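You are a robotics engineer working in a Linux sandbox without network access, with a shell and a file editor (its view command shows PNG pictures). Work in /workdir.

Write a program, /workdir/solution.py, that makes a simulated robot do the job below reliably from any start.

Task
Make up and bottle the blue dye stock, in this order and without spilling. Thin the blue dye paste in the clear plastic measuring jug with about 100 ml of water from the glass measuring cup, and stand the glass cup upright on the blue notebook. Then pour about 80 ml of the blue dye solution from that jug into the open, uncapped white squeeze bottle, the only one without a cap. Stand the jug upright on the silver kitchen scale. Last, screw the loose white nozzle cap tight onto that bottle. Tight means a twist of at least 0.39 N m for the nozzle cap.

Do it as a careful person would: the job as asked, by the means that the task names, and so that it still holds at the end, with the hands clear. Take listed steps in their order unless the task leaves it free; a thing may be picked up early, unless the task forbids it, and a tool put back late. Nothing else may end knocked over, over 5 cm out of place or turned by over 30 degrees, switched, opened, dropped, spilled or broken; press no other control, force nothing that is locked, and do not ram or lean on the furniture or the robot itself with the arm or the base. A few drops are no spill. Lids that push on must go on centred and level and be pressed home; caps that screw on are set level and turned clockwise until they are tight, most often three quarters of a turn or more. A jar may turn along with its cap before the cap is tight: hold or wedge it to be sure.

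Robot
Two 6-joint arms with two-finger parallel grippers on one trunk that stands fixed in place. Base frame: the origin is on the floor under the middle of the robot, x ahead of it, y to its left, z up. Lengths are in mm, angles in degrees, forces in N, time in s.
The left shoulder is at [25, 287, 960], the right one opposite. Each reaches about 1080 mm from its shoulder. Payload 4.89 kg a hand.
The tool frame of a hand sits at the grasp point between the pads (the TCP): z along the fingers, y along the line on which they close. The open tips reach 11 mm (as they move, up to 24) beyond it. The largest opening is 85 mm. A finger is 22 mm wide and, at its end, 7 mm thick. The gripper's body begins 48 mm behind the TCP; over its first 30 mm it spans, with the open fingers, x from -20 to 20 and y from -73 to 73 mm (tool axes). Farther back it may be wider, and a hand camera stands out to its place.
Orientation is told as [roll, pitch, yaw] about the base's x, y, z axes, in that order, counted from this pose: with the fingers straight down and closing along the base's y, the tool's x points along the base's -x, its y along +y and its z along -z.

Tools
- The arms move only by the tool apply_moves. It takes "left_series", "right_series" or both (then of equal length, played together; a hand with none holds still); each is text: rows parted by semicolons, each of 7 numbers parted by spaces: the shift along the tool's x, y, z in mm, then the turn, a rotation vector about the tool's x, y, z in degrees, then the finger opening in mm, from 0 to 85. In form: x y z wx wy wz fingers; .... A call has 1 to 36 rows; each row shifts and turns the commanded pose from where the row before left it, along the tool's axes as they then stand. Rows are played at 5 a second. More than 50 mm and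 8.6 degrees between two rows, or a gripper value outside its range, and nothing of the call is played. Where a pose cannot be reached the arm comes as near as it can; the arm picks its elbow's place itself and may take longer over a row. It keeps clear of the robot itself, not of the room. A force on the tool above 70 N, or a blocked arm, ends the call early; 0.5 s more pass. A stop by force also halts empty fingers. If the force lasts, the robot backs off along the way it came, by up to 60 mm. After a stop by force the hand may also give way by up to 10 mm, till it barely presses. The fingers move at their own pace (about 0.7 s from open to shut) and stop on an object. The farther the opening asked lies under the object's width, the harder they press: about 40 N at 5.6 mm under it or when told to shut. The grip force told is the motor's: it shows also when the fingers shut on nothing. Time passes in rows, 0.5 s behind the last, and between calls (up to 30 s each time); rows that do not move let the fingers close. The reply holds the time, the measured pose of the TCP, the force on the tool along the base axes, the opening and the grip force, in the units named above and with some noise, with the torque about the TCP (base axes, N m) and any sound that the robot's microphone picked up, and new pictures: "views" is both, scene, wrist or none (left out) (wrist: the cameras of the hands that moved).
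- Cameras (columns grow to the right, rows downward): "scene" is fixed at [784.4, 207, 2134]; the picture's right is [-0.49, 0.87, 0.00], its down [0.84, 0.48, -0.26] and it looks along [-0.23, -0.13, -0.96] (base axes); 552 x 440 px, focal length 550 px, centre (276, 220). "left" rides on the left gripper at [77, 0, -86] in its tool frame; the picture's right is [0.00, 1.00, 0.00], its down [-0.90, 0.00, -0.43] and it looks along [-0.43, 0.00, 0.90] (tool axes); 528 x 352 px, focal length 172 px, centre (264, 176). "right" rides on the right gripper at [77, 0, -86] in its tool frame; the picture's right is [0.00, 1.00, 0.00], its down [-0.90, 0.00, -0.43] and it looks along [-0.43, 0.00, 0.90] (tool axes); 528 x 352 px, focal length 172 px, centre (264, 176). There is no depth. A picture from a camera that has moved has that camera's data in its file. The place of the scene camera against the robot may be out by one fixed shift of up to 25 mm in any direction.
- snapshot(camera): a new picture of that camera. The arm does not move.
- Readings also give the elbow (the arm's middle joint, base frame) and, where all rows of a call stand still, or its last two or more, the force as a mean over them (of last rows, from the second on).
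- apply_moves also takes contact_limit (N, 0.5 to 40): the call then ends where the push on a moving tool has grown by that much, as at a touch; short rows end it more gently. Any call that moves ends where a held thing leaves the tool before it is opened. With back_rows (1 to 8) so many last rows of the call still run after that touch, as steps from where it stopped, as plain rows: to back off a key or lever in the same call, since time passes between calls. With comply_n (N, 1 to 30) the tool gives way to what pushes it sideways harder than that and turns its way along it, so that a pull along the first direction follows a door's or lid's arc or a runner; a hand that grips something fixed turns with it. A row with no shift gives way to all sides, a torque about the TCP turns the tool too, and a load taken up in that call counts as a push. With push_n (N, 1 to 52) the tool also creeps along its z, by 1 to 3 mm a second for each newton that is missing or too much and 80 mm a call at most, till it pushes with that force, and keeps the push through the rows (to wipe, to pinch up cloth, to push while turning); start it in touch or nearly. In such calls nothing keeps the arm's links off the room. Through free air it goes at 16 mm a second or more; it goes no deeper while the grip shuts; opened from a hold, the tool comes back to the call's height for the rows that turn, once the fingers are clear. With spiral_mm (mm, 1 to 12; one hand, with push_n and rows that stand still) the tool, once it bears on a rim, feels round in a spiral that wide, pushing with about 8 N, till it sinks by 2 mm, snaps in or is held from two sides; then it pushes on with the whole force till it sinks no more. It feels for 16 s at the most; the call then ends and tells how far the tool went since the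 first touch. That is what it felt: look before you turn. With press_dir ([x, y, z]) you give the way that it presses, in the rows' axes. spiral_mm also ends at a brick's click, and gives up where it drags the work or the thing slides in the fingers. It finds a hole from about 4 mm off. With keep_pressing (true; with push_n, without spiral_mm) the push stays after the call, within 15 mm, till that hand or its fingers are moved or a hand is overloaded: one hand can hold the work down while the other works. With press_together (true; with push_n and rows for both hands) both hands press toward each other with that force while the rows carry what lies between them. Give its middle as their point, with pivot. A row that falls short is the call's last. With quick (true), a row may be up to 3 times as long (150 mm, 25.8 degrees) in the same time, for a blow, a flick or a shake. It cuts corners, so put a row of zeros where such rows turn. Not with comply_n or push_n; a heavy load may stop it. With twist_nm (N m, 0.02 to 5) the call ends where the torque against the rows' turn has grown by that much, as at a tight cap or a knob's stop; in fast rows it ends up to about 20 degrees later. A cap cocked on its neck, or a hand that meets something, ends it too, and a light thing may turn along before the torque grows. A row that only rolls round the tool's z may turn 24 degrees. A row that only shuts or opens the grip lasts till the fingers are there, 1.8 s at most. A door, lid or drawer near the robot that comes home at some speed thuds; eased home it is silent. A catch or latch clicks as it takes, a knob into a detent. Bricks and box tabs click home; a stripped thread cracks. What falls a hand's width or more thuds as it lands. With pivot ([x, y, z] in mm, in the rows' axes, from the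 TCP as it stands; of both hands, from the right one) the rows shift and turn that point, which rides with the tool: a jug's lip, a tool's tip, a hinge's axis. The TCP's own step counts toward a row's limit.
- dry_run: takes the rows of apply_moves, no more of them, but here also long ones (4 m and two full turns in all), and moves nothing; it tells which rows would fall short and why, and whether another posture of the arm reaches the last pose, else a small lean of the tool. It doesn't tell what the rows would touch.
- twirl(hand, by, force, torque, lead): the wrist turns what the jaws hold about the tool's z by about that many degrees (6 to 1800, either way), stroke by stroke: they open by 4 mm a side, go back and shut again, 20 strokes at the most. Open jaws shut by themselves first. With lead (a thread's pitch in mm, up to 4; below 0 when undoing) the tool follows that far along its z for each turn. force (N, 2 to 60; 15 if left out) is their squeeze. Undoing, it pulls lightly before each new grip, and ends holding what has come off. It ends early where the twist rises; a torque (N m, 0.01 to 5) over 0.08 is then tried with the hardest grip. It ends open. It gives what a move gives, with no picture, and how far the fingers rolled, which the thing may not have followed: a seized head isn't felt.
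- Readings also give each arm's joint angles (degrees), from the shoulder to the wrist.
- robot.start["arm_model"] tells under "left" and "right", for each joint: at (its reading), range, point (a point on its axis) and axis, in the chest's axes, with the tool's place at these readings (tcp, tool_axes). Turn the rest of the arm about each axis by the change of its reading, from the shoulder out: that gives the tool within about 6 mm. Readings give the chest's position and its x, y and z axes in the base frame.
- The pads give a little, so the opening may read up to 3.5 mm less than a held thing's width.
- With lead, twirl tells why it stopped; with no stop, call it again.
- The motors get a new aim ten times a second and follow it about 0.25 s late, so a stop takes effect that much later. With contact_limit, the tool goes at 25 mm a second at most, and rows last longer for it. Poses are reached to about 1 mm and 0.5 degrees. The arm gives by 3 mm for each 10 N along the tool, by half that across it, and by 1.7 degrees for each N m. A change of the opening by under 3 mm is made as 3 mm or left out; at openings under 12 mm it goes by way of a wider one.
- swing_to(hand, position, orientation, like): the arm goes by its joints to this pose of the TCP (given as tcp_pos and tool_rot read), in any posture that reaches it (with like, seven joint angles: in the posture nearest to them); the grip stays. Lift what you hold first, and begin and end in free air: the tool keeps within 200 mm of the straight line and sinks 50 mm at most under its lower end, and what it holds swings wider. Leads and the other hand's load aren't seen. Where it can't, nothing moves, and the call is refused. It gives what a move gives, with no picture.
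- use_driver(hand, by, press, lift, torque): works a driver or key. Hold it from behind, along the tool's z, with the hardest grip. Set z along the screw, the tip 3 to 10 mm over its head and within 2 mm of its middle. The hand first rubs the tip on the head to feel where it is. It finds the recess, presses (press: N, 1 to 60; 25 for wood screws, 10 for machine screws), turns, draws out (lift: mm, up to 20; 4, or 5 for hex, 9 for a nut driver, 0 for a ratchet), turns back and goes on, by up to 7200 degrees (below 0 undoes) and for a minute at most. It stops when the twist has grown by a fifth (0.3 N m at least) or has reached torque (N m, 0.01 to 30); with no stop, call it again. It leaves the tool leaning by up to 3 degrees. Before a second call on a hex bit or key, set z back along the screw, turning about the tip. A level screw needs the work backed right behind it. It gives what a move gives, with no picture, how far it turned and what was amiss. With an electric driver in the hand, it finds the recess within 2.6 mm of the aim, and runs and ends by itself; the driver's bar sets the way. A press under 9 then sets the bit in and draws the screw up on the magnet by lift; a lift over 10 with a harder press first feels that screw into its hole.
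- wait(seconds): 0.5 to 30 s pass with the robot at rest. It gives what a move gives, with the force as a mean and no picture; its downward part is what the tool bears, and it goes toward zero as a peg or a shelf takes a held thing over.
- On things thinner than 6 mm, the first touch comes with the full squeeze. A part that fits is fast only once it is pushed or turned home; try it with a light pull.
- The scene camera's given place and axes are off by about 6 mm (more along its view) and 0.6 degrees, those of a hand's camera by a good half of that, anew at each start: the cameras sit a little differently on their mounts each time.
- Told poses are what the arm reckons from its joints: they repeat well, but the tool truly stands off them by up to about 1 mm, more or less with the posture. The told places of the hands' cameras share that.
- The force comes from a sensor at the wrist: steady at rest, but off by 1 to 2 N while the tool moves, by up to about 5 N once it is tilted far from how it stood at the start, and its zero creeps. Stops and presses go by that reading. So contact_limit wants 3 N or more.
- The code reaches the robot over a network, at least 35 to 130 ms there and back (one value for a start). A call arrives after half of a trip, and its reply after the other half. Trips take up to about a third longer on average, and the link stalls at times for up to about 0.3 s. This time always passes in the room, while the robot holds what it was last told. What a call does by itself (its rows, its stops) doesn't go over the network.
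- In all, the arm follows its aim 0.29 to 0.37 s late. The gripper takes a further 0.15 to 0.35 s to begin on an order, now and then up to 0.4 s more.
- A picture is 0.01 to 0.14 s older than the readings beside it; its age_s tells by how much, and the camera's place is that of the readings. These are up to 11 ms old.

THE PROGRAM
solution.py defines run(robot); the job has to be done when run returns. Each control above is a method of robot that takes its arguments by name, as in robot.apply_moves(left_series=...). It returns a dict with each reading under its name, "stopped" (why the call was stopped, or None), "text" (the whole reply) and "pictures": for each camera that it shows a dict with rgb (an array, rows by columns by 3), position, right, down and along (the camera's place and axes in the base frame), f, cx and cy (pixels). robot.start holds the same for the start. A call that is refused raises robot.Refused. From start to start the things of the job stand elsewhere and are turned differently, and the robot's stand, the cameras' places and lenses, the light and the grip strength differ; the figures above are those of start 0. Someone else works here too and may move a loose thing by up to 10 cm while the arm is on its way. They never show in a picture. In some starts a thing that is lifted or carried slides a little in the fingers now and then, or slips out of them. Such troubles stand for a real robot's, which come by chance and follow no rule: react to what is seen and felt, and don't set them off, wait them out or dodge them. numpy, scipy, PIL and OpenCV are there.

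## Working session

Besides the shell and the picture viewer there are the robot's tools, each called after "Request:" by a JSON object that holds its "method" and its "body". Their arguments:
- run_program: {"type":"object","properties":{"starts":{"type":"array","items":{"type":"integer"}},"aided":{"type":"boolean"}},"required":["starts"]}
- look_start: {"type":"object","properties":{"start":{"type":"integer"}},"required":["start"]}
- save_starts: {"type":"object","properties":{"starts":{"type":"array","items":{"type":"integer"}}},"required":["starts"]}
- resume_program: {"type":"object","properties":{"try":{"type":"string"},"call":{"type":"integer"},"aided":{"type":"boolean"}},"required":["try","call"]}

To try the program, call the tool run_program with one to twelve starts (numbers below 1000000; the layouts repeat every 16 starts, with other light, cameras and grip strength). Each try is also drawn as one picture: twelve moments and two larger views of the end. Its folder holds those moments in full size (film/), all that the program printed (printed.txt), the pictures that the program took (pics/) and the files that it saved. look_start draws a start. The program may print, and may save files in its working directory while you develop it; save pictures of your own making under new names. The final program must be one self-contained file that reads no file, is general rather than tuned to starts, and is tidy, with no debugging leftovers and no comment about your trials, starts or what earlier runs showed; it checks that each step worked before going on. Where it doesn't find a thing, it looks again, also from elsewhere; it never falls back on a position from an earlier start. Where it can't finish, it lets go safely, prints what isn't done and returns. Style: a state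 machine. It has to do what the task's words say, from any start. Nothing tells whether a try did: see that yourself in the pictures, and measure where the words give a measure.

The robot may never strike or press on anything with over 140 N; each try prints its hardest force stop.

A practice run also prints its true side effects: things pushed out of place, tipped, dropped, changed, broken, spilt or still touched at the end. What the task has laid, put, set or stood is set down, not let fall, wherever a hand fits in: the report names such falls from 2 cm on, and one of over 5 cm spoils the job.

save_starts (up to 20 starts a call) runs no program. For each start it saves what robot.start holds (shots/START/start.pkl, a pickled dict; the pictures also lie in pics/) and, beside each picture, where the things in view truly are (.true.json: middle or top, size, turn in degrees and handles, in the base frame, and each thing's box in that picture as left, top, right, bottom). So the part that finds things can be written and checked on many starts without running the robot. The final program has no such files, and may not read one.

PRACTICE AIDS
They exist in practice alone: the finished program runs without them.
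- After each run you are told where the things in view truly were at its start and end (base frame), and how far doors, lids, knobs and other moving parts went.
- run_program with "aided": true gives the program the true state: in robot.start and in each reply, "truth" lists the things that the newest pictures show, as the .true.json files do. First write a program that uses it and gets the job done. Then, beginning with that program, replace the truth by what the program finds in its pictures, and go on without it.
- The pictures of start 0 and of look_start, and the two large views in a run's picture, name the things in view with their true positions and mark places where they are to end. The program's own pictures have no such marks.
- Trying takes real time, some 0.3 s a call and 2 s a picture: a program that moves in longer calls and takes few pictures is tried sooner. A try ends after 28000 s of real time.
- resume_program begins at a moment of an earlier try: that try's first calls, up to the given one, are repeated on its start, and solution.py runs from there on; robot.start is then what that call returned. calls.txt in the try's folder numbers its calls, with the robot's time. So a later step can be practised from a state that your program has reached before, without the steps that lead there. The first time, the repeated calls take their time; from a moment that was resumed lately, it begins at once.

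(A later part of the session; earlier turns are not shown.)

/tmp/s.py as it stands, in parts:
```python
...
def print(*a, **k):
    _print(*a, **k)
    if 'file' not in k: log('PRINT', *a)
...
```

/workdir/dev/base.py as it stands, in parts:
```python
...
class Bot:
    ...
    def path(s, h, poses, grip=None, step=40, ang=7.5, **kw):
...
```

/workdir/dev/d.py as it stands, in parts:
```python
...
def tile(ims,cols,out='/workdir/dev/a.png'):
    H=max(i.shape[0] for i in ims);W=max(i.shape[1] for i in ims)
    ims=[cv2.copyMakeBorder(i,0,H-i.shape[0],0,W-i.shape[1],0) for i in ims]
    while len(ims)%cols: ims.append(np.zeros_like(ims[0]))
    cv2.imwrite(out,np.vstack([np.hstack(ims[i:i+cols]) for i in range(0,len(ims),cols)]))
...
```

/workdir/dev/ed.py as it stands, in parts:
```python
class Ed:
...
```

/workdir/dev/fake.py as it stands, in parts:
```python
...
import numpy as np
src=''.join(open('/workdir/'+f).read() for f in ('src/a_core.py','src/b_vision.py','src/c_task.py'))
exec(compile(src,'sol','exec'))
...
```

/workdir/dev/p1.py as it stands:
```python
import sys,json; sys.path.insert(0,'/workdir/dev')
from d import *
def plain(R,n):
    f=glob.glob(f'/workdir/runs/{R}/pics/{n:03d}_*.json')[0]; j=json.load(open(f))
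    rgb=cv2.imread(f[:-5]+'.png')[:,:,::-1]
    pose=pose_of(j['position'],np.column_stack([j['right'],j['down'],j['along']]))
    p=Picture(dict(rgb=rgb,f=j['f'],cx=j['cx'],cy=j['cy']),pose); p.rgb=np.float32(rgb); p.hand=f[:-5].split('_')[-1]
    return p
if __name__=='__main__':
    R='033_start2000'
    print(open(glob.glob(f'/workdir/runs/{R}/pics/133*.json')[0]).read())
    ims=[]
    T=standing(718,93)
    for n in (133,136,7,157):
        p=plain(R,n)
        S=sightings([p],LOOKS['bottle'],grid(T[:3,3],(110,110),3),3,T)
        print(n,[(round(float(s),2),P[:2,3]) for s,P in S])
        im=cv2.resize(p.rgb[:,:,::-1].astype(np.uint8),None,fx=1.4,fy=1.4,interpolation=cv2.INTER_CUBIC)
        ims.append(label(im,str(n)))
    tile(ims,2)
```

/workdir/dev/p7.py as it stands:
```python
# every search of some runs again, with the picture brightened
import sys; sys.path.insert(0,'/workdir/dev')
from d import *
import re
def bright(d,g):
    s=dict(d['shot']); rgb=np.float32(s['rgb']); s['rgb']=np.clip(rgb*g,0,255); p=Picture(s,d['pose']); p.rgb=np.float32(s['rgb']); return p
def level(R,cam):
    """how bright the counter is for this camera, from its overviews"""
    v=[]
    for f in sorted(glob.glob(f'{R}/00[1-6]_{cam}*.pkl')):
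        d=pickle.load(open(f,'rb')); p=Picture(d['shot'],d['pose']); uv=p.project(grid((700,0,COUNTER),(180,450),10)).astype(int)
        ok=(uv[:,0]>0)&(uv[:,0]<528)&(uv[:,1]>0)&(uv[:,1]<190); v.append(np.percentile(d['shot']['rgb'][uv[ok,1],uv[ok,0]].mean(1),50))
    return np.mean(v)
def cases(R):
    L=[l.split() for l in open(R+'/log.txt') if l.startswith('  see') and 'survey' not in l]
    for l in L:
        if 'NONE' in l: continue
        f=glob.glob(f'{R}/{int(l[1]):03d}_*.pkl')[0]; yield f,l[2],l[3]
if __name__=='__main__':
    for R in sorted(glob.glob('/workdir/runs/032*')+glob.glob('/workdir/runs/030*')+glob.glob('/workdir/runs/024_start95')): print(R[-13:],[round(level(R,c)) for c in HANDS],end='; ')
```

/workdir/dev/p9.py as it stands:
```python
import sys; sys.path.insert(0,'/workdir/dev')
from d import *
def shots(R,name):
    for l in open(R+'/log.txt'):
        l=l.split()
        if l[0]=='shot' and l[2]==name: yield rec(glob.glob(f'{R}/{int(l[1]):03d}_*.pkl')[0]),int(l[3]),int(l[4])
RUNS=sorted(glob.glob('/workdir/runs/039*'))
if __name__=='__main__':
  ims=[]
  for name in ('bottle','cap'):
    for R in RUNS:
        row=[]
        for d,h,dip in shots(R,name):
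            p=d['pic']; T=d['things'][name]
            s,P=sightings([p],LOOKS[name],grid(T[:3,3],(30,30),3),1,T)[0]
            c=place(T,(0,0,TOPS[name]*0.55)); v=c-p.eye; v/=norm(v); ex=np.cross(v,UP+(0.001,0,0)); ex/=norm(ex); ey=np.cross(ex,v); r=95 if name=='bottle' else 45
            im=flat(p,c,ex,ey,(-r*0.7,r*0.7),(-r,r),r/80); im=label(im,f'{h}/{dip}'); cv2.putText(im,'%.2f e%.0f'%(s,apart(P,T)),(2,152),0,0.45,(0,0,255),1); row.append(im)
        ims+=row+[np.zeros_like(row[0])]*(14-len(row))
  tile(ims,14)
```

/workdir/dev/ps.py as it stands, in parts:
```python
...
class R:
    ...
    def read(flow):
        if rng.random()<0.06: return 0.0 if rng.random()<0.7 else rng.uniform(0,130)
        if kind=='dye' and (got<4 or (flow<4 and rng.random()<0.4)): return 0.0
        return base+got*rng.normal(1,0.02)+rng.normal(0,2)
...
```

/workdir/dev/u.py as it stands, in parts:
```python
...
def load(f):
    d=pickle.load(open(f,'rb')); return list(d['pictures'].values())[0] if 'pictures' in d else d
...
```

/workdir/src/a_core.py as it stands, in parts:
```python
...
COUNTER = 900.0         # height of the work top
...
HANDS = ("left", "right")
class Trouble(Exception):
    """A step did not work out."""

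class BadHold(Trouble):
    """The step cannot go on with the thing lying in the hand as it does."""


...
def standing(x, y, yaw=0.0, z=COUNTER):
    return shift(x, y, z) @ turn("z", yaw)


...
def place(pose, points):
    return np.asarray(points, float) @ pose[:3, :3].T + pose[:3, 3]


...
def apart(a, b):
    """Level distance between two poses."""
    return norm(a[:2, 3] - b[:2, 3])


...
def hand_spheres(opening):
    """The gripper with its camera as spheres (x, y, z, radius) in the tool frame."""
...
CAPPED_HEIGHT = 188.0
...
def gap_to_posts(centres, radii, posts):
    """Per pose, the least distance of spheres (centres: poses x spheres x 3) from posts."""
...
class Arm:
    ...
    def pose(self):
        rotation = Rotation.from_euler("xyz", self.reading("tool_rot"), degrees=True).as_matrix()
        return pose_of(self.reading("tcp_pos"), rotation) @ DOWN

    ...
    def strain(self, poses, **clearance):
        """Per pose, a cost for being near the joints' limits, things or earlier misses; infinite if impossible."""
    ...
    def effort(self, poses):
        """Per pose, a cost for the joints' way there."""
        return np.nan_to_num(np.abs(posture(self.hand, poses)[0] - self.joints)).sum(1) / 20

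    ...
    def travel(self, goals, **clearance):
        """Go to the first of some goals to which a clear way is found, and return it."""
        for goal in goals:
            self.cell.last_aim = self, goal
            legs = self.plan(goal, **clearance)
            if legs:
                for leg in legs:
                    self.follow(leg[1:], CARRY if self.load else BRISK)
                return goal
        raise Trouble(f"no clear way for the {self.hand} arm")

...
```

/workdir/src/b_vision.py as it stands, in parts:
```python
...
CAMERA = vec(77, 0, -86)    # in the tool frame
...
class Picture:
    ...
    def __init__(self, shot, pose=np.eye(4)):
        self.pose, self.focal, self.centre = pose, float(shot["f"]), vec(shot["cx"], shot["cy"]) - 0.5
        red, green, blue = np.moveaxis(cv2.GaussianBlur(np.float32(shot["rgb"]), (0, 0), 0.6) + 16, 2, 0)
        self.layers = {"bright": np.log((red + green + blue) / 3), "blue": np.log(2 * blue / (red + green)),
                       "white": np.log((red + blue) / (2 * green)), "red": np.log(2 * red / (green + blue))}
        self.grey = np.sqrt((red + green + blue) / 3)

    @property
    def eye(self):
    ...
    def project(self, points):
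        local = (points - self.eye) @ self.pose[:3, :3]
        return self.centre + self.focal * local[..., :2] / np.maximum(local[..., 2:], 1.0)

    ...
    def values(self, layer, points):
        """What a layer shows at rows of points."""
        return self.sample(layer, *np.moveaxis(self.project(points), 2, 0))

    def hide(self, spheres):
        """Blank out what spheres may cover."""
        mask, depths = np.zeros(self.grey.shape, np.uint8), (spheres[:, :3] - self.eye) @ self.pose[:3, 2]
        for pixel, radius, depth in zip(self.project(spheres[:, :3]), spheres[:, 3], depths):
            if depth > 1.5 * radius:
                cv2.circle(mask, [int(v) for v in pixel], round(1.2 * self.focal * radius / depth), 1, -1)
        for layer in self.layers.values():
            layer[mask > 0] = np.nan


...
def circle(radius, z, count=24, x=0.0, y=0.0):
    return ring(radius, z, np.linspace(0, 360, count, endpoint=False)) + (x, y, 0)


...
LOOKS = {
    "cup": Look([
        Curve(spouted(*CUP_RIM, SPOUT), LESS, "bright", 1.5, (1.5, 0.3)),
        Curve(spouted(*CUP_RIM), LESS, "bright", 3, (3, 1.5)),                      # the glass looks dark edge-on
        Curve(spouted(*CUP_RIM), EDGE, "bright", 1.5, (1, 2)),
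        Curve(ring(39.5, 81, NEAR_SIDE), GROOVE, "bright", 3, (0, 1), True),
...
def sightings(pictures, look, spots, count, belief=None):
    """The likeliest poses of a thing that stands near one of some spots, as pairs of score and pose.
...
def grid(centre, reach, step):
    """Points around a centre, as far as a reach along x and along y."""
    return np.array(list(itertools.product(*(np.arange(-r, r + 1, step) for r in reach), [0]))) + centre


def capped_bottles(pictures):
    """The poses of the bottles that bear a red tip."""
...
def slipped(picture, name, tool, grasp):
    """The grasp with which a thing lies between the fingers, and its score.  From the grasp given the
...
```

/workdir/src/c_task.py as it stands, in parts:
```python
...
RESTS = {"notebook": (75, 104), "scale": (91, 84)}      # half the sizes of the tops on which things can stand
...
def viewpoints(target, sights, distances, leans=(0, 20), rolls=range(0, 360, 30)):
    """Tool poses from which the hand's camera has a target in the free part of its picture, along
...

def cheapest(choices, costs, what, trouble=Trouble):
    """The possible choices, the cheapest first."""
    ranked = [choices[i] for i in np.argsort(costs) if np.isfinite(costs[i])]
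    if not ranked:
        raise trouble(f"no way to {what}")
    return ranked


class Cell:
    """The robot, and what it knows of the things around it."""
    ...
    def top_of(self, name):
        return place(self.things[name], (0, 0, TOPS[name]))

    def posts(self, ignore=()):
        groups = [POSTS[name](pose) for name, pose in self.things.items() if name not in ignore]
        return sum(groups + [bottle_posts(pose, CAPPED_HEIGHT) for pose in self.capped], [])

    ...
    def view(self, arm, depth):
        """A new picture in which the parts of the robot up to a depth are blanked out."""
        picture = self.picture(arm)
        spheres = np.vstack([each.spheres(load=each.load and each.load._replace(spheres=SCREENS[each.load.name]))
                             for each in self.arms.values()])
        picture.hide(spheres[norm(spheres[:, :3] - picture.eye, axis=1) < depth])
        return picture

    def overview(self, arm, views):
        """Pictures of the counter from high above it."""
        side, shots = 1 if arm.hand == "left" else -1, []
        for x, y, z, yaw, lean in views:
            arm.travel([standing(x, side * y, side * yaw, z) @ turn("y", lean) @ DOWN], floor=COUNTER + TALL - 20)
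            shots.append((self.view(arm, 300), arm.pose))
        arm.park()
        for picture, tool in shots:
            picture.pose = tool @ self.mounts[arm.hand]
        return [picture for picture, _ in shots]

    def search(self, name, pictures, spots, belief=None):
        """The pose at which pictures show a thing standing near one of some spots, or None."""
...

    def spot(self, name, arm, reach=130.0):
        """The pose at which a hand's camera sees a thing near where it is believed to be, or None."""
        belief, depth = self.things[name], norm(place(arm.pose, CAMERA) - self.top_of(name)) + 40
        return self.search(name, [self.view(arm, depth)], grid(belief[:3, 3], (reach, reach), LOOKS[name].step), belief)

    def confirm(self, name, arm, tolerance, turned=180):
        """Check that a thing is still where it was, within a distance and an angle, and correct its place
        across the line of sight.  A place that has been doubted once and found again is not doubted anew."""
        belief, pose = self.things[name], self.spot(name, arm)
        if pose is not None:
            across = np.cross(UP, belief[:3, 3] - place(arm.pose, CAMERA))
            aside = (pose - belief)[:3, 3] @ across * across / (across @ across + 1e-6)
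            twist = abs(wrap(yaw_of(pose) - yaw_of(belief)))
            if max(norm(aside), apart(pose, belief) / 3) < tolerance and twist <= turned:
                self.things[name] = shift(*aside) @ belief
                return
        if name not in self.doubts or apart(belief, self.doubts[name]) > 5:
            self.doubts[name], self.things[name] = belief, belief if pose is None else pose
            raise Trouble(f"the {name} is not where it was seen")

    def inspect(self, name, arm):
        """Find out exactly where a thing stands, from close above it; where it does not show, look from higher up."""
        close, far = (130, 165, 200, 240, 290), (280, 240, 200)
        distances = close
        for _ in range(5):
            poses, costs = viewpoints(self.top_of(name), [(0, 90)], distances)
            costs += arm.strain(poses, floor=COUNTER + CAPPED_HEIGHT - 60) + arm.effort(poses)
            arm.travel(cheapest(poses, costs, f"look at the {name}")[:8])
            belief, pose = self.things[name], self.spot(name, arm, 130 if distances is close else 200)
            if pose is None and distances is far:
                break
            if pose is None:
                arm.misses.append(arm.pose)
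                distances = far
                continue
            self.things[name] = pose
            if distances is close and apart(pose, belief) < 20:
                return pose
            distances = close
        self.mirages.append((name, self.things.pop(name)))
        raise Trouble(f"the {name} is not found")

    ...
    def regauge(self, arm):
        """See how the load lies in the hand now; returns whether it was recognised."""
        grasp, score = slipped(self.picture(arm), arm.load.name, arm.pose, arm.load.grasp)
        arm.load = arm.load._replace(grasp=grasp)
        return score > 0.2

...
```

View /workdir/dev/a.png

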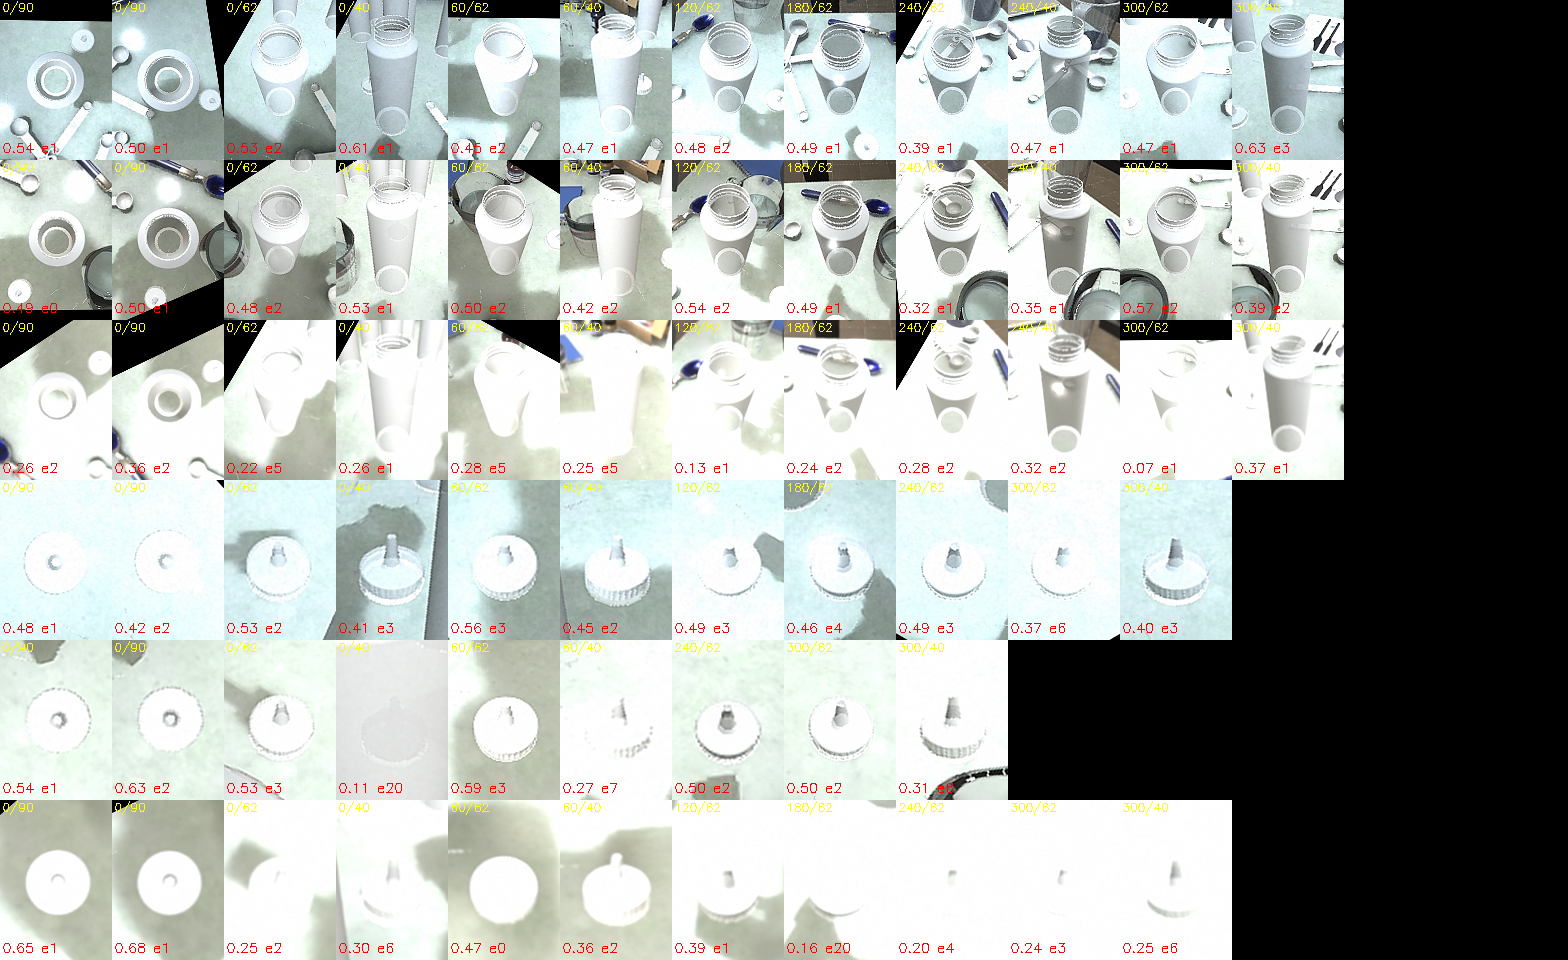

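```bash
cd /workdir && export OMP_NUM_THREADS=1 OPENBLAS_NUM_THREADS=1 && cp -r src src_033 && cat > dev/p10.py <<'E'
import sys; sys.path.insert(0,'/workdir/dev')
from p8 import *
from p9 import shots,RUNS
from p1 import plain
def wash(p,size,thr=248):
    if size:
        m=cv2.erode(np.uint8(cv2.GaussianBlur(p.rgb,(0,0),1).min(2)>thr),cv2.getStructuringElement(cv2.MORPH_ELLIPSE,(size,size)))>0
        for k in ('bright','white','red'): p.layers[k][m]=np.nan
    return p
def both(p,name,T,reach=70):
    L=LOOKS[name]; G=grid(T[:3,3]+(1,1,0),(reach,reach),L.step); n=norm(G[:,:2]-T[:2,3],axis=1)
    s,P=sightings(p,L,G[n<9],1,T)[0]; f=sightings(p,L,G[n>22],1,T)[0][0]
    return s,apart(P,T),f
def sets():
    S=defaultdict(list)
    for name in ('bottle','cap'):
        for d,h,dip in shots(RUNS[2],name): S[name,'3092'].append((lambda d=d:bright(d,1),d['things'][name]))
        for f,what,n,T,lv in C:
            if n==name and what in ('pour/inspect','fetch/inspect'):
                for g in (1.2,1.4): S[name,g].append((lambda f=f,g=g,lv=lv:bright(pickle.load(open(f,'rb')),max(1,g/lv)),T))
    S['bottle','2000']=[(lambda n=n:plain('033_start2000',n),standing(716.5,92.5)) for n in (133,136)]
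    return S
if __name__=='__main__':
  for k,v in sets().items():
    for size in (0,5,9,15):
        r=np.array([both([wash(m(),size)],k[0],T) for m,T in v])
        print(*k,'size',size,'pass',((r[:,0]>0.3)&(r[:,1]<4.5)).sum(),'/',len(r),'true',' '.join('%.0f'%(100*x) for x in r[:,0]),'| false max %.2f'%r[:,2].max(),'err med %.1f max %.1f'%(np.median(r[:,1]),r[r[:,0]>0.3,1].max(initial=0)))
E
time python3 dev/p10.py; python3 - <<'E'
import sys; sys.path.insert(0,'/workdir/dev')
from p9 import *
for R in RUNS:
    for name in ('bottle','cap'):
        print(R[-4:],name,[d['pic'].pose[:2,2].round(2).tolist() for d,h,dip in shots(R,name) if dip==90])
E
```

```text
bottle 3092 size 0 pass 3 / 12 true 26 36 22 26 28 25 13 24 28 32 7 37 | false max 0.19 err med 2.1 max 2.3
bottle 3092 size 5 pass 10 / 12 true 34 42 37 43 37 43 36 49 53 60 28 59 | false max 0.35 err med 1.9 max 4.7
bottle 3092 size 9 pass 11 / 12 true 47 49 35 39 40 45 35 38 50 58 33 53 | false max 0.39 err med 1.2 max 4.7
bottle 3092 size 15 pass 5 / 12 true 40 54 34 29 38 41 27 27 32 32 20 37 | false max 0.37 err med 2.2 max 6.7
bottle 1.2 size 0 pass 8 / 13 true 35 30 51 54 14 15 50 48 42 29 20 45 7 | false max 0.16 err med 0.4 max 0.6
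bottle 1.2 size 5 pass 10 / 13 true 35 31 48 52 32 30 47 48 41 36 25 41 24 | false max 0.24 err med 0.6 max 1.7
bottle 1.2 size 9 pass 11 / 13 true 37 32 51 54 34 32 50 48 46 35 27 53 28 | false max 0.21 err med 1.0 max 2.0
bottle 1.2 size 15 pass 9 / 13 true 35 30 51 54 28 24 50 48 44 31 23 49 22 | false max 0.19 err med 0.4 max 0.6
bottle 1.4 size 0 pass 1 / 13 true 5 3 30 24 5 -2 28 28 13 12 3 39 0 | false max 0.14 err med 2.8 max 0.4
bottle 1.4 size 5 pass 3 / 13 true 13 16 38 28 25 17 15 29 20 31 17 35 15 | false max 0.34 err med 0.5 max 2.4
bottle 1.4 size 9 pass 5 / 13 true 18 19 43 28 30 23 30 29 32 31 20 46 20 | false max 0.33 err med 0.8 max 2.0
bottle 1.4 size 15 pass 2 / 13 true 15 15 37 26 22 15 30 28 26 27 15 49 14 | false max 0.32 err med 0.6 max 0.5
cap 3092 size 0 pass 5 / 11 true 65 68 25 30 47 36 39 12 20 24 25 | false max 0.22 err med 2.0 max 2.0
cap 3092 size 5 pass 3 / 11 true 58 59 27 20 49 38 34 21 -0 -0 22 | false max 0.33 err med 3.9 max 5.7
cap 3092 size 9 pass 6 / 11 true 63 67 35 32 52 43 43 27 18 10 33 | false max 0.32 err med 1.7 max 7.0
cap 3092 size 15 pass 8 / 11 true 69 71 31 32 61 43 56 29 44 37 36 | false max 0.32 err med 1.8 max 6.1
cap 1.2 size 0 pass 9 / 12 true 48 11 62 59 43 57 71 21 47 68 67 24 | false max 0.17 err med 0.1 max 0.3
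cap 1.2 size 5 pass 10 / 12 true 38 14 51 49 34 57 71 32 39 66 67 29 | false max 0.24 err med 0.5 max 1.1
cap 1.2 size 9 pass 9 / 12 true 47 26 62 59 43 57 71 27 47 68 67 30 | false max 0.22 err med 0.1 max 0.5
cap 1.2 size 15 pass 9 / 12 true 48 23 62 59 44 57 71 24 47 68 67 27 | false max 0.21 err med 0.2 max 0.3
cap 1.4 size 0 pass 4 / 12 true 8 3 20 16 12 30 70 13 11 49 58 13 | false max 0.16 err med 0.8 max 0.8
cap 1.4 size 5 pass 4 / 12 true 15 -0 33 25 15 29 66 27 17 52 58 18 | false max 0.26 err med 0.6 max 0.7
cap 1.4 size 9 pass 5 / 12 true 22 -0 29 38 27 30 70 29 28 53 65 34 | false max 0.26 err med 0.8 max 1.4
cap 1.4 size 15 pass 5 / 12 true 19 12 26 36 25 30 70 27 25 51 58 30 | false max 0.25 err med 0.8 max 1.0
bottle 2000 size 0 pass 0 / 2 true 12 22 | false max 0.04 err med 4.9 max 0.0
bottle 2000 size 5 pass 0 / 2 true 22 21 | false max 0.15 err med 1.1 max 0.0
bottle 2000 size 9 pass 0 / 2 true 26 23 | false max 0.10 err med 1.1 max 0.0
bottle 2000 size 15 pass 0 / 2 true 21 22 | false max 0.09 err med 1.2 max 0.0
2000 bottle [[-0.22, -0.37], [-0.21, -0.38]]
2000 cap [[0.0, 0.43], [0.0, 0.43]]
3014 bottle [[-0.37, -0.22], [-0.37, -0.21]]
3014 cap [[0.0, 0.09], [0.0, 0.09]]
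3092 bottle [[-0.21, -0.37], [-0.22, -0.37]]
3092 cap [[-0.22, -0.37], [-0.22, -0.37]]
real	0m29.829s
user	0m28.807s
sys	0m0.996s
```

```bash
cd /workdir && export OMP_NUM_THREADS=1 OPENBLAS_NUM_THREADS=1 && cat > dev/p11.py <<'E'
import sys; sys.path.insert(0,'/workdir/dev')
from p8 import *
def gauges(make=bright,gains=(1.2,1.4),only=None):
  out=defaultdict(list); rng=np.random.default_rng(1)
  for R in sorted(glob.glob('/workdir/runs/032*')):
    lv={c:level(R,c)/{'left':163,'right':188}[c] for c in HANDS}; per=Counter()
    for f in sorted(glob.glob(R+'/[0-9]*regauge.pkl')):
        d=pickle.load(open(f,'rb')); name,grasp=d['loads'][d['cam']]; tag=f.split('_',3)[3][:-4]
        if only and name not in only: continue
        tag='check' if 'check_hold' in tag else 'seat' if tag=='seat_cap-regauge' else 'other'
        per[name,tag]+=1
        if tag=='other' or (name!='cap' and per[name,tag]%4!=1): continue
        tool=d['tools'][d['cam']]; g0,s0=slipped(bright(d,1),name,tool,grasp)
        for g in gains:
            g1,s1=slipped(make(d,max(1,g/lv[d['cam']])),name,tool,g0); key=(0,0,6) if name=='cap' else (60,0,100)
            out[name,tag,g].append((s1,norm(place(inv(g0),key)-place(inv(g1),key))))
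  for k,v in sorted(out.items()):
    v=np.array(v); print(*k,'n',len(v),'ok',(v[:,0]>0.2).sum(),'score min/med %.2f %.2f'%(v[:,0].min(),np.median(v[:,0])),'moved',np.sort(v[:,1])[-4:])
def levels():
  out=defaultdict(list)
  for R in sorted(glob.glob('/workdir/runs/032*')):
    lv={c:level(R,c)/{'left':163,'right':188}[c] for c in HANDS}
    for f in sorted(glob.glob(R+'/[0-9]*_pour.pkl'))[::2]:
        d=pickle.load(open(f,'rb')); held=[l[0] for l in d['loads'].values() if l][0]; name,fn={'cup':('jug',jug_content),'jug':('bottle',bottle_content)}[held]
        v0=fn(bright(d,1),d['things'][name])
        for g in (1.2,1.4): out[name,g].append(fn(bright(d,max(1,g/lv[d['cam']])),d['things'][name])-v0)
  for k,v in sorted(out.items()): print(*k,len(v),'median %.1f'%np.median(v),np.sort(v)[[0,1,2,-3,-2,-1]])
if __name__=='__main__': levels(); gauges()
E
time python3 dev/p11.py
```

```text
bottle 1.2 52 median 0.0 [ 0.   0.   0.   0.   0.  46.8]
bottle 1.4 52 median 0.0 [-0.9 -0.9 -0.9  0.   0.   1.9]
jug 1.2 75 median 0.0 [-1.4 -1.4 -1.3  0.   0.   0. ]
jug 1.4 75 median 0.0 [-1.4 -1.4 -1.3  0.   0.   0. ]
cap check 1.2 n 12 ok 12 score min/med 0.31 0.56 moved [0. 0. 0. 0.]
cap check 1.4 n 12 ok 12 score min/med 0.22 0.43 moved [0. 0. 0. 0.]
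cap seat 1.2 n 48 ok 48 score min/med 0.34 0.60 moved [0. 0. 0. 1.]
cap seat 1.4 n 48 ok 47 score min/med 0.20 0.48 moved [0. 0. 0. 0.]
cup check 1.2 n 40 ok 40 score min/med 0.34 0.47 moved [0.  0.  0.  1.4]
cup check 1.4 n 40 ok 40 score min/med 0.33 0.46 moved [0.  0.  0.  1.4]
jug check 1.2 n 36 ok 36 score min/med 0.52 0.73 moved [0. 0. 0. 0.]
jug check 1.4 n 36 ok 36 score min/med 0.42 0.64 moved [0. 0. 0. 0.]
real	1m56.060s
user	1m53.096s
sys	0m2.728s
```

```bash
cd /workdir && export OMP_NUM_THREADS=1 OPENBLAS_NUM_THREADS=1 && python3 - <<'E'
import sys; sys.path.insert(0,'/workdir/dev')
from ed import Ed
with Ed('src/b_vision.py') as e:
    e('''        self.grey = np.sqrt((red + green + blue) / 3)
''','''        self.grey = np.sqrt((red + green + blue) / 3)
        self.glare = cv2.GaussianBlur(np.float32(shot["rgb"]), (0, 0), 1).min(2) > 248
''')
    e('''        for layer in self.layers.values():
            layer[mask > 0] = np.nan
''','''        self.blank(mask)

    def hide_glare(self):
        """Blank out the inner parts of washed-out areas, so that only other pictures tell what stands there."""
        self.blank(cv2.erode(np.uint8(self.glare), cv2.getStructuringElement(cv2.MORPH_ELLIPSE, (9, 9))))

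    def blank(self, mask):
        for layer in self.layers.values():
            layer[mask > 0] = np.nan
''')
with Ed('src/c_task.py') as e:
    e('''            picture.pose = tool @ self.mounts[arm.hand]
        return [picture for picture, _ in shots]
''','''            picture.pose = tool @ self.mounts[arm.hand]
            picture.hide_glare()
        return [picture for picture, _ in shots]
''')
    s=open('src/c_task.py').read()
    old=s[s.index('    def spot(self'):s.index('    def confirm(self')]
    e(old,'''    def view_of(self, name, arm):
        return self.view(arm, norm(place(arm.pose, CAMERA) - self.top_of(name)) + 40)

    def spot(self, name, pictures, reach=130.0):
        """The pose at which pictures show a thing near where it is believed to be, or None."""
        belief = self.things[name]
        return self.search(name, pictures, grid(belief[:3, 3], (reach, reach), LOOKS[name].step), belief)

    def look_at(self, name, arm, sights, distances, clear):
        """A picture of a thing along one of some sights, the hand clear of a height, in a list; empty if none is had."""
        poses, costs = viewpoints(self.top_of(name), sights, distances)
        costs += arm.strain(poses, floor=COUNTER + clear) + arm.effort(poses)
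        try:
            arm.travel(cheapest(poses, costs, f"look at the {name}")[:8])
        except NoWay:
            return []
        return [self.view_of(name, arm)]

    def look_around(self, name, arm):
        """The pose at which a thing shows in pictures from above and from several sides together, or None."""
        sides = [list(itertools.product((side - 25, side, side + 25), (45, 62))) for side in (60, 180, 300)]
        pictures = [picture for sights in ([(0, 90)], *sides)
                    for picture in self.look_at(name, arm, sights, (180, 230, 290), CAPPED_HEIGHT)]
        for picture in pictures if len(pictures) > 2 else ():
            picture.hide_glare()
        return self.spot(name, pictures, 180)

''')
    e('''        belief, pose = self.things[name], self.spot(name, arm)
        if pose is not None:''','''        belief, pose = self.things[name], self.spot(name, [self.view_of(name, arm)])
        if pose is not None:''')
    old=s[s.index('    def inspect(self'):s.index('        self.mirages.append(')]
    e(old,'''    def inspect(self, name, arm):
        """Find out exactly where a thing stands, from close above it or else from all around."""
        for _ in range(3):
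            belief = self.things[name]
            pose = self.spot(name, self.look_at(name, arm, [(0, 90)], (130, 165, 200, 240, 290), CAPPED_HEIGHT - 60))
            if pose is None:
                arm.misses.append(arm.pose)
                pose = self.look_around(name, arm)
            if pose is None:
                break
            self.things[name] = pose
            if apart(pose, belief) < 20:
                return pose
''')
    e('def cheapest(choices, costs, what, trouble=Trouble):','def cheapest(choices, costs, what, trouble=NoWay):')
with Ed('src/a_core.py') as e:
    e('''class BadHold(Trouble):''','''class NoWay(Trouble):
    """An arm finds no pose for a step, or no clear way there."""


class BadHold(Trouble):''')
    e('raise Trouble(f"no clear way for the {self.hand} arm")','raise NoWay(f"no clear way for the {self.hand} arm")')
E
grep -n "spot(\|\.spot\b" src/*.py dev/fake.py dev/logger.py; cat dev/fk.sh; cat dev/fake.py | head -120
```

```text
src/c_task.py:151:    def spot(self, name, pictures, reach=130.0):
src/c_task.py:173:        return self.spot(name, pictures, 180)
src/c_task.py:178:        belief, pose = self.things[name], self.spot(name, [self.view_of(name, arm)])
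src/c_task.py:194:            pose = self.spot(name, self.look_at(name, arm, [(0, 90)], (130, 165, 200, 240, 290), CAPPED_HEIGHT - 60))
dev/fake.py:56:    Cell.survey=survey; Cell.spot=lambda self,name,arm,reach=0: self.things[name]; Cell.regauge=lambda self,arm: True
#!/bin/sh
cd /workdir; export OMP_NUM_THREADS=1 OPENBLAS_NUM_THREADS=1
timeout 560 python3 dev/fake.py 'range(0,8)' $1 > /tmp/f1.txt 2>&1 &
timeout 560 python3 dev/fake.py 'range(8,16)' $1 > /tmp/f2.txt 2>&1; wait; cat /tmp/f1.txt /tmp/f2.txt | cut -c1-${2:-230}
"""kinematic stand-in for the robot: tests planning only. usage: fake.py starts [seed for moved things]"""
import sys, os, pickle, json, copy, io, contextlib, time
import numpy as np
src=''.join(open('/workdir/'+f).read() for f in ('src/a_core.py','src/b_vision.py','src/c_task.py'))
exec(compile(src,'sol','exec'))
open('/tmp/sol_fake.py','w').write(src)
NAMES={'glass measuring cup':'cup','plastic measuring jug':'jug','notebook':'notebook','kitchen scale pan':'scale','squeeze bottle':'bottle'}
def layout(s):
    T={}
    for t in json.load(open(f'/workdir/shots/{s}/pics/000_scene.true.json'))['things']:
        n=NAMES.get(t['name'])
        if not n: continue
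        if n=='scale': T[n]=standing(*t['top'][:2],0)
        else: T[n]=standing(*(np.array(t['centre'][:2])+{'cup':12.2,'jug':17.5}.get(n,0)*heading(t['yaw'])[:2]),t['yaw'])
        if n=='jug': off=np.array(t['centre'][:2])-(565,-61)
    T['cap']=standing(*(off+(790,130))); O=[]
    for p in ((902,-31),(917,86),(907,269),(964,171),(978,62)): O+=bottle_posts(standing(*(off+p)),CAPPED_HEIGHT)
    for p in ((802,300),(826,377),(851,479),(829,525)): O.append(post(off+p,21,COUNTER+58))
    return T,O,off
def disturb(T,O,off,rng):
    R={'cup':50,'jug':58,'bottle':28,'cap':21,'notebook':105,'scale':110}
    n=rng.choice(['cup','jug','bottle','cap'])
    for _ in range(500):
        p=shift(*(rng.uniform(40,100)*heading(rng.uniform(0,360))))@T[n]@turn('z',rng.uniform(-30,30))
        if p[0,3]<off[0]+505+40: continue
        if all(apart(p,T[k])>R[n]+R[k] for k in T if k!=n) and all(norm(p[:2,3]-o[:2])>R[n]+o[2]+3 for o in O):
            T[n]=p; return n
class Fake:
    class Refused(Exception): pass
    def __init__(s,start):
        s.start=pickle.load(open(f'/workdir/shots/{start}/start.pkl','rb')); s.r={k:v for k,v in s.start.items() if k!='pictures'}; s.rows=0; s.calls=0; s.mingap=(99,None)
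    def put(s,h,T):
        s.r[h+'_tcp_pos']=T[:3,3]; s.r[h+'_tool_rot']=Rotation.from_matrix((T@inv(DOWN))[:3,:3]).as_euler('xyz',degrees=True)
        s.r[h+'_joint angles']=np.insert(posture(h,T[None])[0][0],2,0)
    def apply_moves(s,contact_limit=None,**kw):
        h='left' if 'left_series' in kw else 'right'; a=s.cell.arms[h]; T=a.pose; stopped=None
        rows=np.array([r.split() for r in kw[h+'_series'].split(';')],float); assert len(rows)<=36
        for r in rows:
            T=T@nudges(r[None,:6])[0]; s.rows+=1
            if slack(posture(h,T[None])[0])[0]<-3: print('   UNREACHABLE',h,T[:3,3].round(),posture(h,T[None])[0].round())
            if contact_limit and a.load:
                z=(T@inv(a.load.grasp))[2,3]
                if z<(900 if apart(T@inv(a.load.grasp),s.job.cell.origins[a.load.name])<3 else {'cup':913,'jug':918,'cap':1057}[a.load.name]): stopped='touch'; break
        s.calls+=1; s.put(h,T); o=rows[-1,6]
        s.r[h+'_grip_width']=49.7 if o==42 else o if o else a.load.width if a.load else {85:78.5,50:22.8,22:6,58:37.7}[a.spread]
        return dict(s.r,stopped=stopped)
    def snapshot(s,camera): return dict(pictures=s.start['pictures'],stopped=None)
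    def wait(s,seconds): return dict(s.r,stopped=None)
    def twirl(s,**kw):
        s.tw=getattr(s,'tw',0)+1; return dict(s.r,**{'fingers rolled':10 if s.tw>3 else 140},stopped='the twist at the wrist rose to the torque asked for' if s.tw>3 else None)
def attempt(start,seed=None,verbose=False):
    T,O,off=layout(start); moved=disturb(T,O,off,np.random.default_rng(seed*16+start)) if seed is not None else None
    def survey(self,views):
        for a in self.arms.values(): self.overview(a,OVERVIEWS[0]+(OVERVIEWS[1] if start==0 else []))
        self.things.update(T); self.capped=[standing(*(off+p)) for p in ((902,-31),(917,86),(907,269),(964,171))]
    Cell.survey=survey; Cell.spot=lambda self,name,arm,reach=0: self.things[name]; Cell.regauge=lambda self,arm: True
    G=globals(); G['true_mount']=lambda v: NOMINAL_MOUNT; G['slipped']=lambda p,n,t,g: (g,1)
    r=Fake(start); job=Job(r); r.cell=job.cell; r.job=job; job.water.content=lambda p,t: 27+max(0,165-holds(CUP,max(1,tilt_of(job.cell.holder('cup').held_pose)))); job.dye.content=lambda p,t: max(0,127-holds(JUG,max(1,tilt_of(job.cell.holder('jug').held_pose)))); t=time.process_time()
    if os.path.exists('/workdir/dev/fake_hooks.py'): exec(open('/workdir/dev/fake_hooks.py').read(),globals(),dict(job=job,r=r))
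    take=job.take
    def take2(arm,load): print('[',arm.hand[0],load.name,[i for i,(c,l) in enumerate(LOADS[load.name]) if l is load][0],end=']'); take(arm,load)
    job.take=take2
    out=io.StringIO()
    with contextlib.redirect_stdout(out): job.run()
    print(start,seed,moved,moved and T[moved][:2,3].round(),'rows',r.rows,'calls',r.calls,'cpu',round(time.process_time()-t,1),out.getvalue().strip().replace('\n',' | ')[:400],flush=True)
if __name__=='__main__':
    for seed in (eval(sys.argv[2]) if len(sys.argv)>2 else [None]):
        for s in eval(sys.argv[1]): attempt(s,seed)
```

```bash
cd /workdir && export OMP_NUM_THREADS=1 OPENBLAS_NUM_THREADS=1 && cat > dev/p12.py <<'E'
import sys; sys.path.insert(0,'/workdir/dev')
from p8 import *
from p9 import shots,RUNS
class R0:
    start={}
def cell_for(d):
    c=Cell(R0); c.things=dict(d['things']); return c
def masked(d,g=1,mask=True):
    p=bright(d,g); a={h:hand_spheres(d['openings'][h]) for h in HANDS}; h=d['cam']
    p.hide(np.c_[place(d['tools'][h],a[h][:,:3]),a[h][:,3]])
    if mask: p.hide_glare()
    return p
def top(c,name,ps,T,spots,belief):
    spots=spots[gap_to_posts(spots[:,None],10,c.posts((name,'cap')))>0] if name not in RESTS else spots
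    S=sightings(ps,LOOKS[name],spots,4,belief); t=[(s,apart(P,T)) for s,P in S if apart(P,T)<12]; f=[s for s,P in S if apart(P,T)>=12]
    return '%s/%.2f'%('%.2f(e%.1f)'%t[0] if t else 'none',max(f,default=0))
if sys.argv[1]=='around':
  for R in RUNS:
    for name in ('bottle','cap'):
        V=list(shots(R,name)); c=cell_for(V[0][0]); T=c.things[name]; o=[]
        for g in (1,1.15):
          for hs in ((60,180,300),(0,120,240)):
            for dip in (62,40):
                ps=[masked(d,g) for d,h,dp in [V[0]]+[v for v in V if v[1] in hs and v[2]==dip]]
                if len(ps)>2: o.append(top(c,name,ps,T,grid(T[:3,3],(150,150),3),T))
        print(R[-4:],name,*o,flush=True)
else:
  for R,gs in [(R,(1,1)) for R in RUNS]+[(R,g) for R in sorted(glob.glob('/workdir/runs/032*'))[1:6] for g in ((1.45,1),(1.25,1.25))]:
    F=sorted(glob.glob(R+'/00[1-7]_*.pkl')); Ds=[pickle.load(open(f,'rb')) for f in F]; c=cell_for(Ds[6]); lv={h:level(R,h)/{'left':163,'right':188}[h] for h in HANDS}
    g={h:max(1,x/lv[h]) if x>1 else 1 for h,x in zip(HANDS,gs)}; o=[]
    for mask in (False,True):
        ps=[masked(d,g[d['cam']],mask) for d in Ds[:6]]; c.capped=capped_bottles(ps); o.append(f'| capped {len(c.capped)}')
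        for name in ('bottle','cap','scale'):
            T=c.things[name]; o.append(name[:3]+' '+top(c,name,ps,T,grid((730,50 if name=='scale' else 100,COUNTER),(260,640 if name=='scale' else 300),LOOKS[name].step+2),None))
    print(R[-4:],gs,*o,flush=True)
E
time python3 dev/p12.py around; time python3 dev/p12.py survey
```

```text
2000 bottle 0.55(e1.7)/0.12 0.58(e1.3)/0.13 0.56(e0.5)/0.13 0.61(e0.3)/0.09 0.44(e0.5)/0.20 0.55(e0.2)/0.00 0.46(e0.7)/0.13 0.58(e0.5)/0.19
2000 cap 0.44(e2.0)/0.17 0.43(e1.4)/0.13 0.49(e1.7)/0.17 0.35(e2.6)/0.19 0.36(e10.0)/0.27 0.29(e2.3)/0.34
3014 bottle 0.60(e0.5)/0.11 0.53(e1.6)/0.22 0.54(e0.9)/0.09 0.53(e0.9)/0.14 0.43(e1.4)/0.14 0.47(e1.6)/0.22 0.48(e0.5)/0.10 0.40(e0.7)/0.19
3014 cap 0.57(e1.0)/0.17 0.37(e1.2)/0.24 0.57(e1.4)/0.20 0.39(e3.0)/0.26 none/0.30 0.38(e2.6)/0.28
3092 bottle 0.43(e2.0)/0.16 0.53(e0.9)/0.20 0.48(e1.3)/0.13 0.58(e1.3)/0.25 0.42(e0.3)/0.25 0.44(e1.4)/0.26 0.45(e0.3)/0.20 0.54(e1.5)/0.27
3092 cap 0.66(e0.2)/0.26 0.52(e0.2)/0.34 0.68(e0.8)/0.32 0.57(e3.7)/0.30 0.46(e3.0)/0.38 0.53(e0.5)/0.32
2000 (1, 1) | capped 5 bot 0.48(e1.8)/0.34 cap 0.38(e2.6)/0.25 sca 0.61(e2.2)/0.43 | capped 5 bot 0.48(e1.6)/0.34 cap 0.38(e2.6)/0.25 sca 0.62(e2.4)/0.43
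3014 (1, 1) | capped 2 bot 0.35(e4.3)/0.22 cap 0.37(e8.2)/0.26 sca 0.59(e3.0)/0.41 | capped 3 bot 0.37(e3.2)/0.25 cap 0.39(e8.2)/0.30 sca 0.58(e2.7)/0.41
3092 (1, 1) | capped 1 bot none/0.27 cap 0.24(e4.1)/0.26 sca 0.62(e4.1)/0.45 | capped 3 bot 0.44(e4.0)/0.39 cap 0.52(e4.1)/0.37 sca 0.62(e4.1)/0.45
1021 (1.45, 1) | capped 2 bot 0.27(e1.2)/0.34 cap 0.23(e3.4)/0.23 sca 0.64(e0.2)/0.42 | capped 5 bot 0.42(e0.2)/0.36 cap 0.52(e3.4)/0.25 sca 0.64(e0.2)/0.42
1021 (1.25, 1.25) | capped 3 bot 0.43(e0.8)/0.35 cap 0.22(e1.7)/0.21 sca 0.62(e3.5)/0.42 | capped 3 bot 0.47(e0.9)/0.37 cap 0.25(e6.0)/0.30 sca 0.64(e0.5)/0.42
1022 (1.45, 1) | capped 5 bot 0.34(e0.8)/0.38 cap 0.29(e1.0)/0.26 sca 0.67(e2.1)/0.41 | capped 5 bot 0.42(e0.6)/0.38 cap 0.35(e1.1)/0.29 sca 0.69(e2.0)/0.41
1022 (1.25, 1.25) | capped 6 bot 0.48(e0.1)/0.43 cap 0.36(e1.0)/0.28 sca 0.61(e2.1)/0.41 | capped 6 bot 0.49(e0.1)/0.43 cap 0.40(e1.0)/0.29 sca 0.66(e2.1)/0.41
1023 (1.45, 1) | capped 3 bot 0.38(e0.8)/0.31 cap 0.23(e1.2)/0.24 sca 0.63(e2.0)/0.43 | capped 5 bot 0.53(e1.0)/0.33 cap 0.40(e2.4)/0.26 sca 0.63(e2.0)/0.43
1023 (1.25, 1.25) | capped 3 bot 0.29(e0.4)/0.32 cap none/0.25 sca 0.58(e1.6)/0.45 | capped 3 bot 0.38(e0.9)/0.33 cap 0.33(e0.8)/0.34 sca 0.61(e1.0)/0.45
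1024 (1.45, 1) | capped 3 bot 0.33(e0.9)/0.27 cap 0.26(e0.7)/0.22 sca 0.63(e0.4)/0.44 | capped 5 bot 0.49(e1.0)/0.29 cap 0.39(e1.0)/0.28 sca 0.65(e0.6)/0.45
1024 (1.25, 1.25) | capped 5 bot 0.45(e1.6)/0.28 cap 0.39(e0.7)/0.23 sca none/0.42 | capped 6 bot 0.52(e1.6)/0.28 cap 0.45(e0.7)/0.35 sca 0.61(e0.3)/0.42
1025 (1.45, 1) | capped 3 bot 0.31(e0.8)/0.25 cap 0.26(e0.5)/0.30 sca 0.61(e1.6)/0.41 | capped 5 bot 0.36(e1.1)/0.30 cap 0.34(e0.7)/0.30 sca 0.65(e1.6)/0.45
1025 (1.25, 1.25) | capped 5 bot 0.45(e0.1)/0.30 cap 0.37(e0.4)/0.30 sca 0.61(e0.2)/0.40 | capped 5 bot 0.45(e0.6)/0.30 cap 0.38(e0.0)/0.30 sca 0.65(e0.2)/0.45
real	0m31.898s
user	0m31.667s
sys	0m0.189s

real	4m36.012s
user	4m35.832s
sys	0m0.224s
```

```bash
cd /workdir && export OMP_NUM_THREADS=1 OPENBLAS_NUM_THREADS=1 && sed -i 's/^if sys.argv\[1\]==.around.:/if __name__!="__main__": pass\nelif sys.argv[1]=="around":/' dev/p12.py && cat > dev/p13.py <<'E'
import sys; sys.path.insert(0,'/workdir/dev')
from p12 import *
ims=[]
for R in RUNS[::2]+sorted(glob.glob('/workdir/runs/032*'))[1:4]:
    F=sorted(glob.glob(R+'/00[1-7]_*.pkl')); Ds=[pickle.load(open(f,'rb')) for f in F]; c=cell_for(Ds[6]); off=c.things['jug'][:2,3]-(550,-70)
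    ps=[masked(d) for d in Ds[:6]]; c.capped=capped_bottles(ps)
    spots=grid((730,100,COUNTER),(260,300),5); spots=spots[gap_to_posts(spots[:,None],10,c.posts(('bottle','cap')))>0]
    S=sightings(ps,LOOKS['bottle'],spots,3)
    print(R[-4:],'capped',[(P[:2,3]-off).round().tolist() for P in c.capped],'| seen',[('%.2f'%s,(P[:2,3]-off).round().tolist()) for s,P in S])
    if len(ims)<4:
      for k in (2,5):
        p=ps[k]; im=cv2.resize(np.uint8(p.rgb[:,:,::-1]),None,fx=3,fy=3,interpolation=cv2.INTER_CUBIC); u,v=(p.project(place(S[1][1],(0,0,120)))*3).astype(int)
        cv2.circle(im,[int(x) for x in p.project(place(S[1][1],(0,0,161)))*3+1],4,(0,255,0),-1); ims.append(im[max(0,v-170):v+170,max(0,u-170):u+170])
tile(ims,4)
E
python3 dev/p13.py; grep -h "survey.* bottle" runs/03[02]*/log.txt runs/029*/log.txt | awk '{printf "%s/%s ", $5, $6}'
```

```text
2000 capped [[903.0, -29.0], [909.0, 268.0], [918.0, 86.0], [965.0, 172.0], [1008.0, 232.0]] | seen [('0.48', [719.0, 92.0]), ('0.34', [982.0, 64.0]), ('0.29', [479.0, 255.0])]
3092 capped [[910.0, 267.0], [1019.0, 233.0], [906.0, -31.0]] | seen [('0.44', [702.0, 162.0]), ('0.39', [919.0, 83.0]), ('0.30', [482.0, 324.0])]
1021 capped [[904.0, -29.0], [1009.0, 231.0], [907.0, 270.0], [920.0, 86.0], [965.0, 169.0], [1050.0, 137.0]] | seen [('0.61', [719.0, 147.0]), ('0.36', [480.0, 324.0]), ('0.32', [482.0, 342.0])]
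1022 capped [[900.0, -30.0], [907.0, 271.0], [915.0, 88.0], [965.0, 174.0], [1010.0, 232.0], [1047.0, 130.0]] | seen [('0.61', [727.0, 101.0]), ('0.43', [980.0, 64.0]), ('0.29', [966.0, 66.0])]
1023 capped [[903.0, -30.0], [907.0, 268.0], [917.0, 86.0], [967.0, 170.0], [1011.0, 232.0]] | seen [('0.63', [709.0, 67.0]), ('0.33', [798.0, 300.0]), ('0.30', [482.0, 322.0])]
0.64/0.30 0.57/0.29 0.62/0.33 0.60/0.34 0.63/0.33 0.59/0.24 0.60/0.28 0.58/0.31 0.61/0.30 0.61/0.31 0.53/0.34 0.67/0.32 0.56/0.30 0.64/0.36 0.64/0.47 0.66/0.30 0.60/0.31 0.64/0.38 0.54/0.33 0.47/0.23 0.63/0.32 0.56/0.45 0.57/0.24 0.60/0.30 0.60/0.30 0.65/0.28 0.61/0.29 0.57/0.27 0.57/0.26 0.63/0.29 0.63/0.33 0.57/0.29 0.66/0.41 0.60/0.31 0.61/0.39 0.53/0.27 0.58/0.39 0.59/0.25 
```

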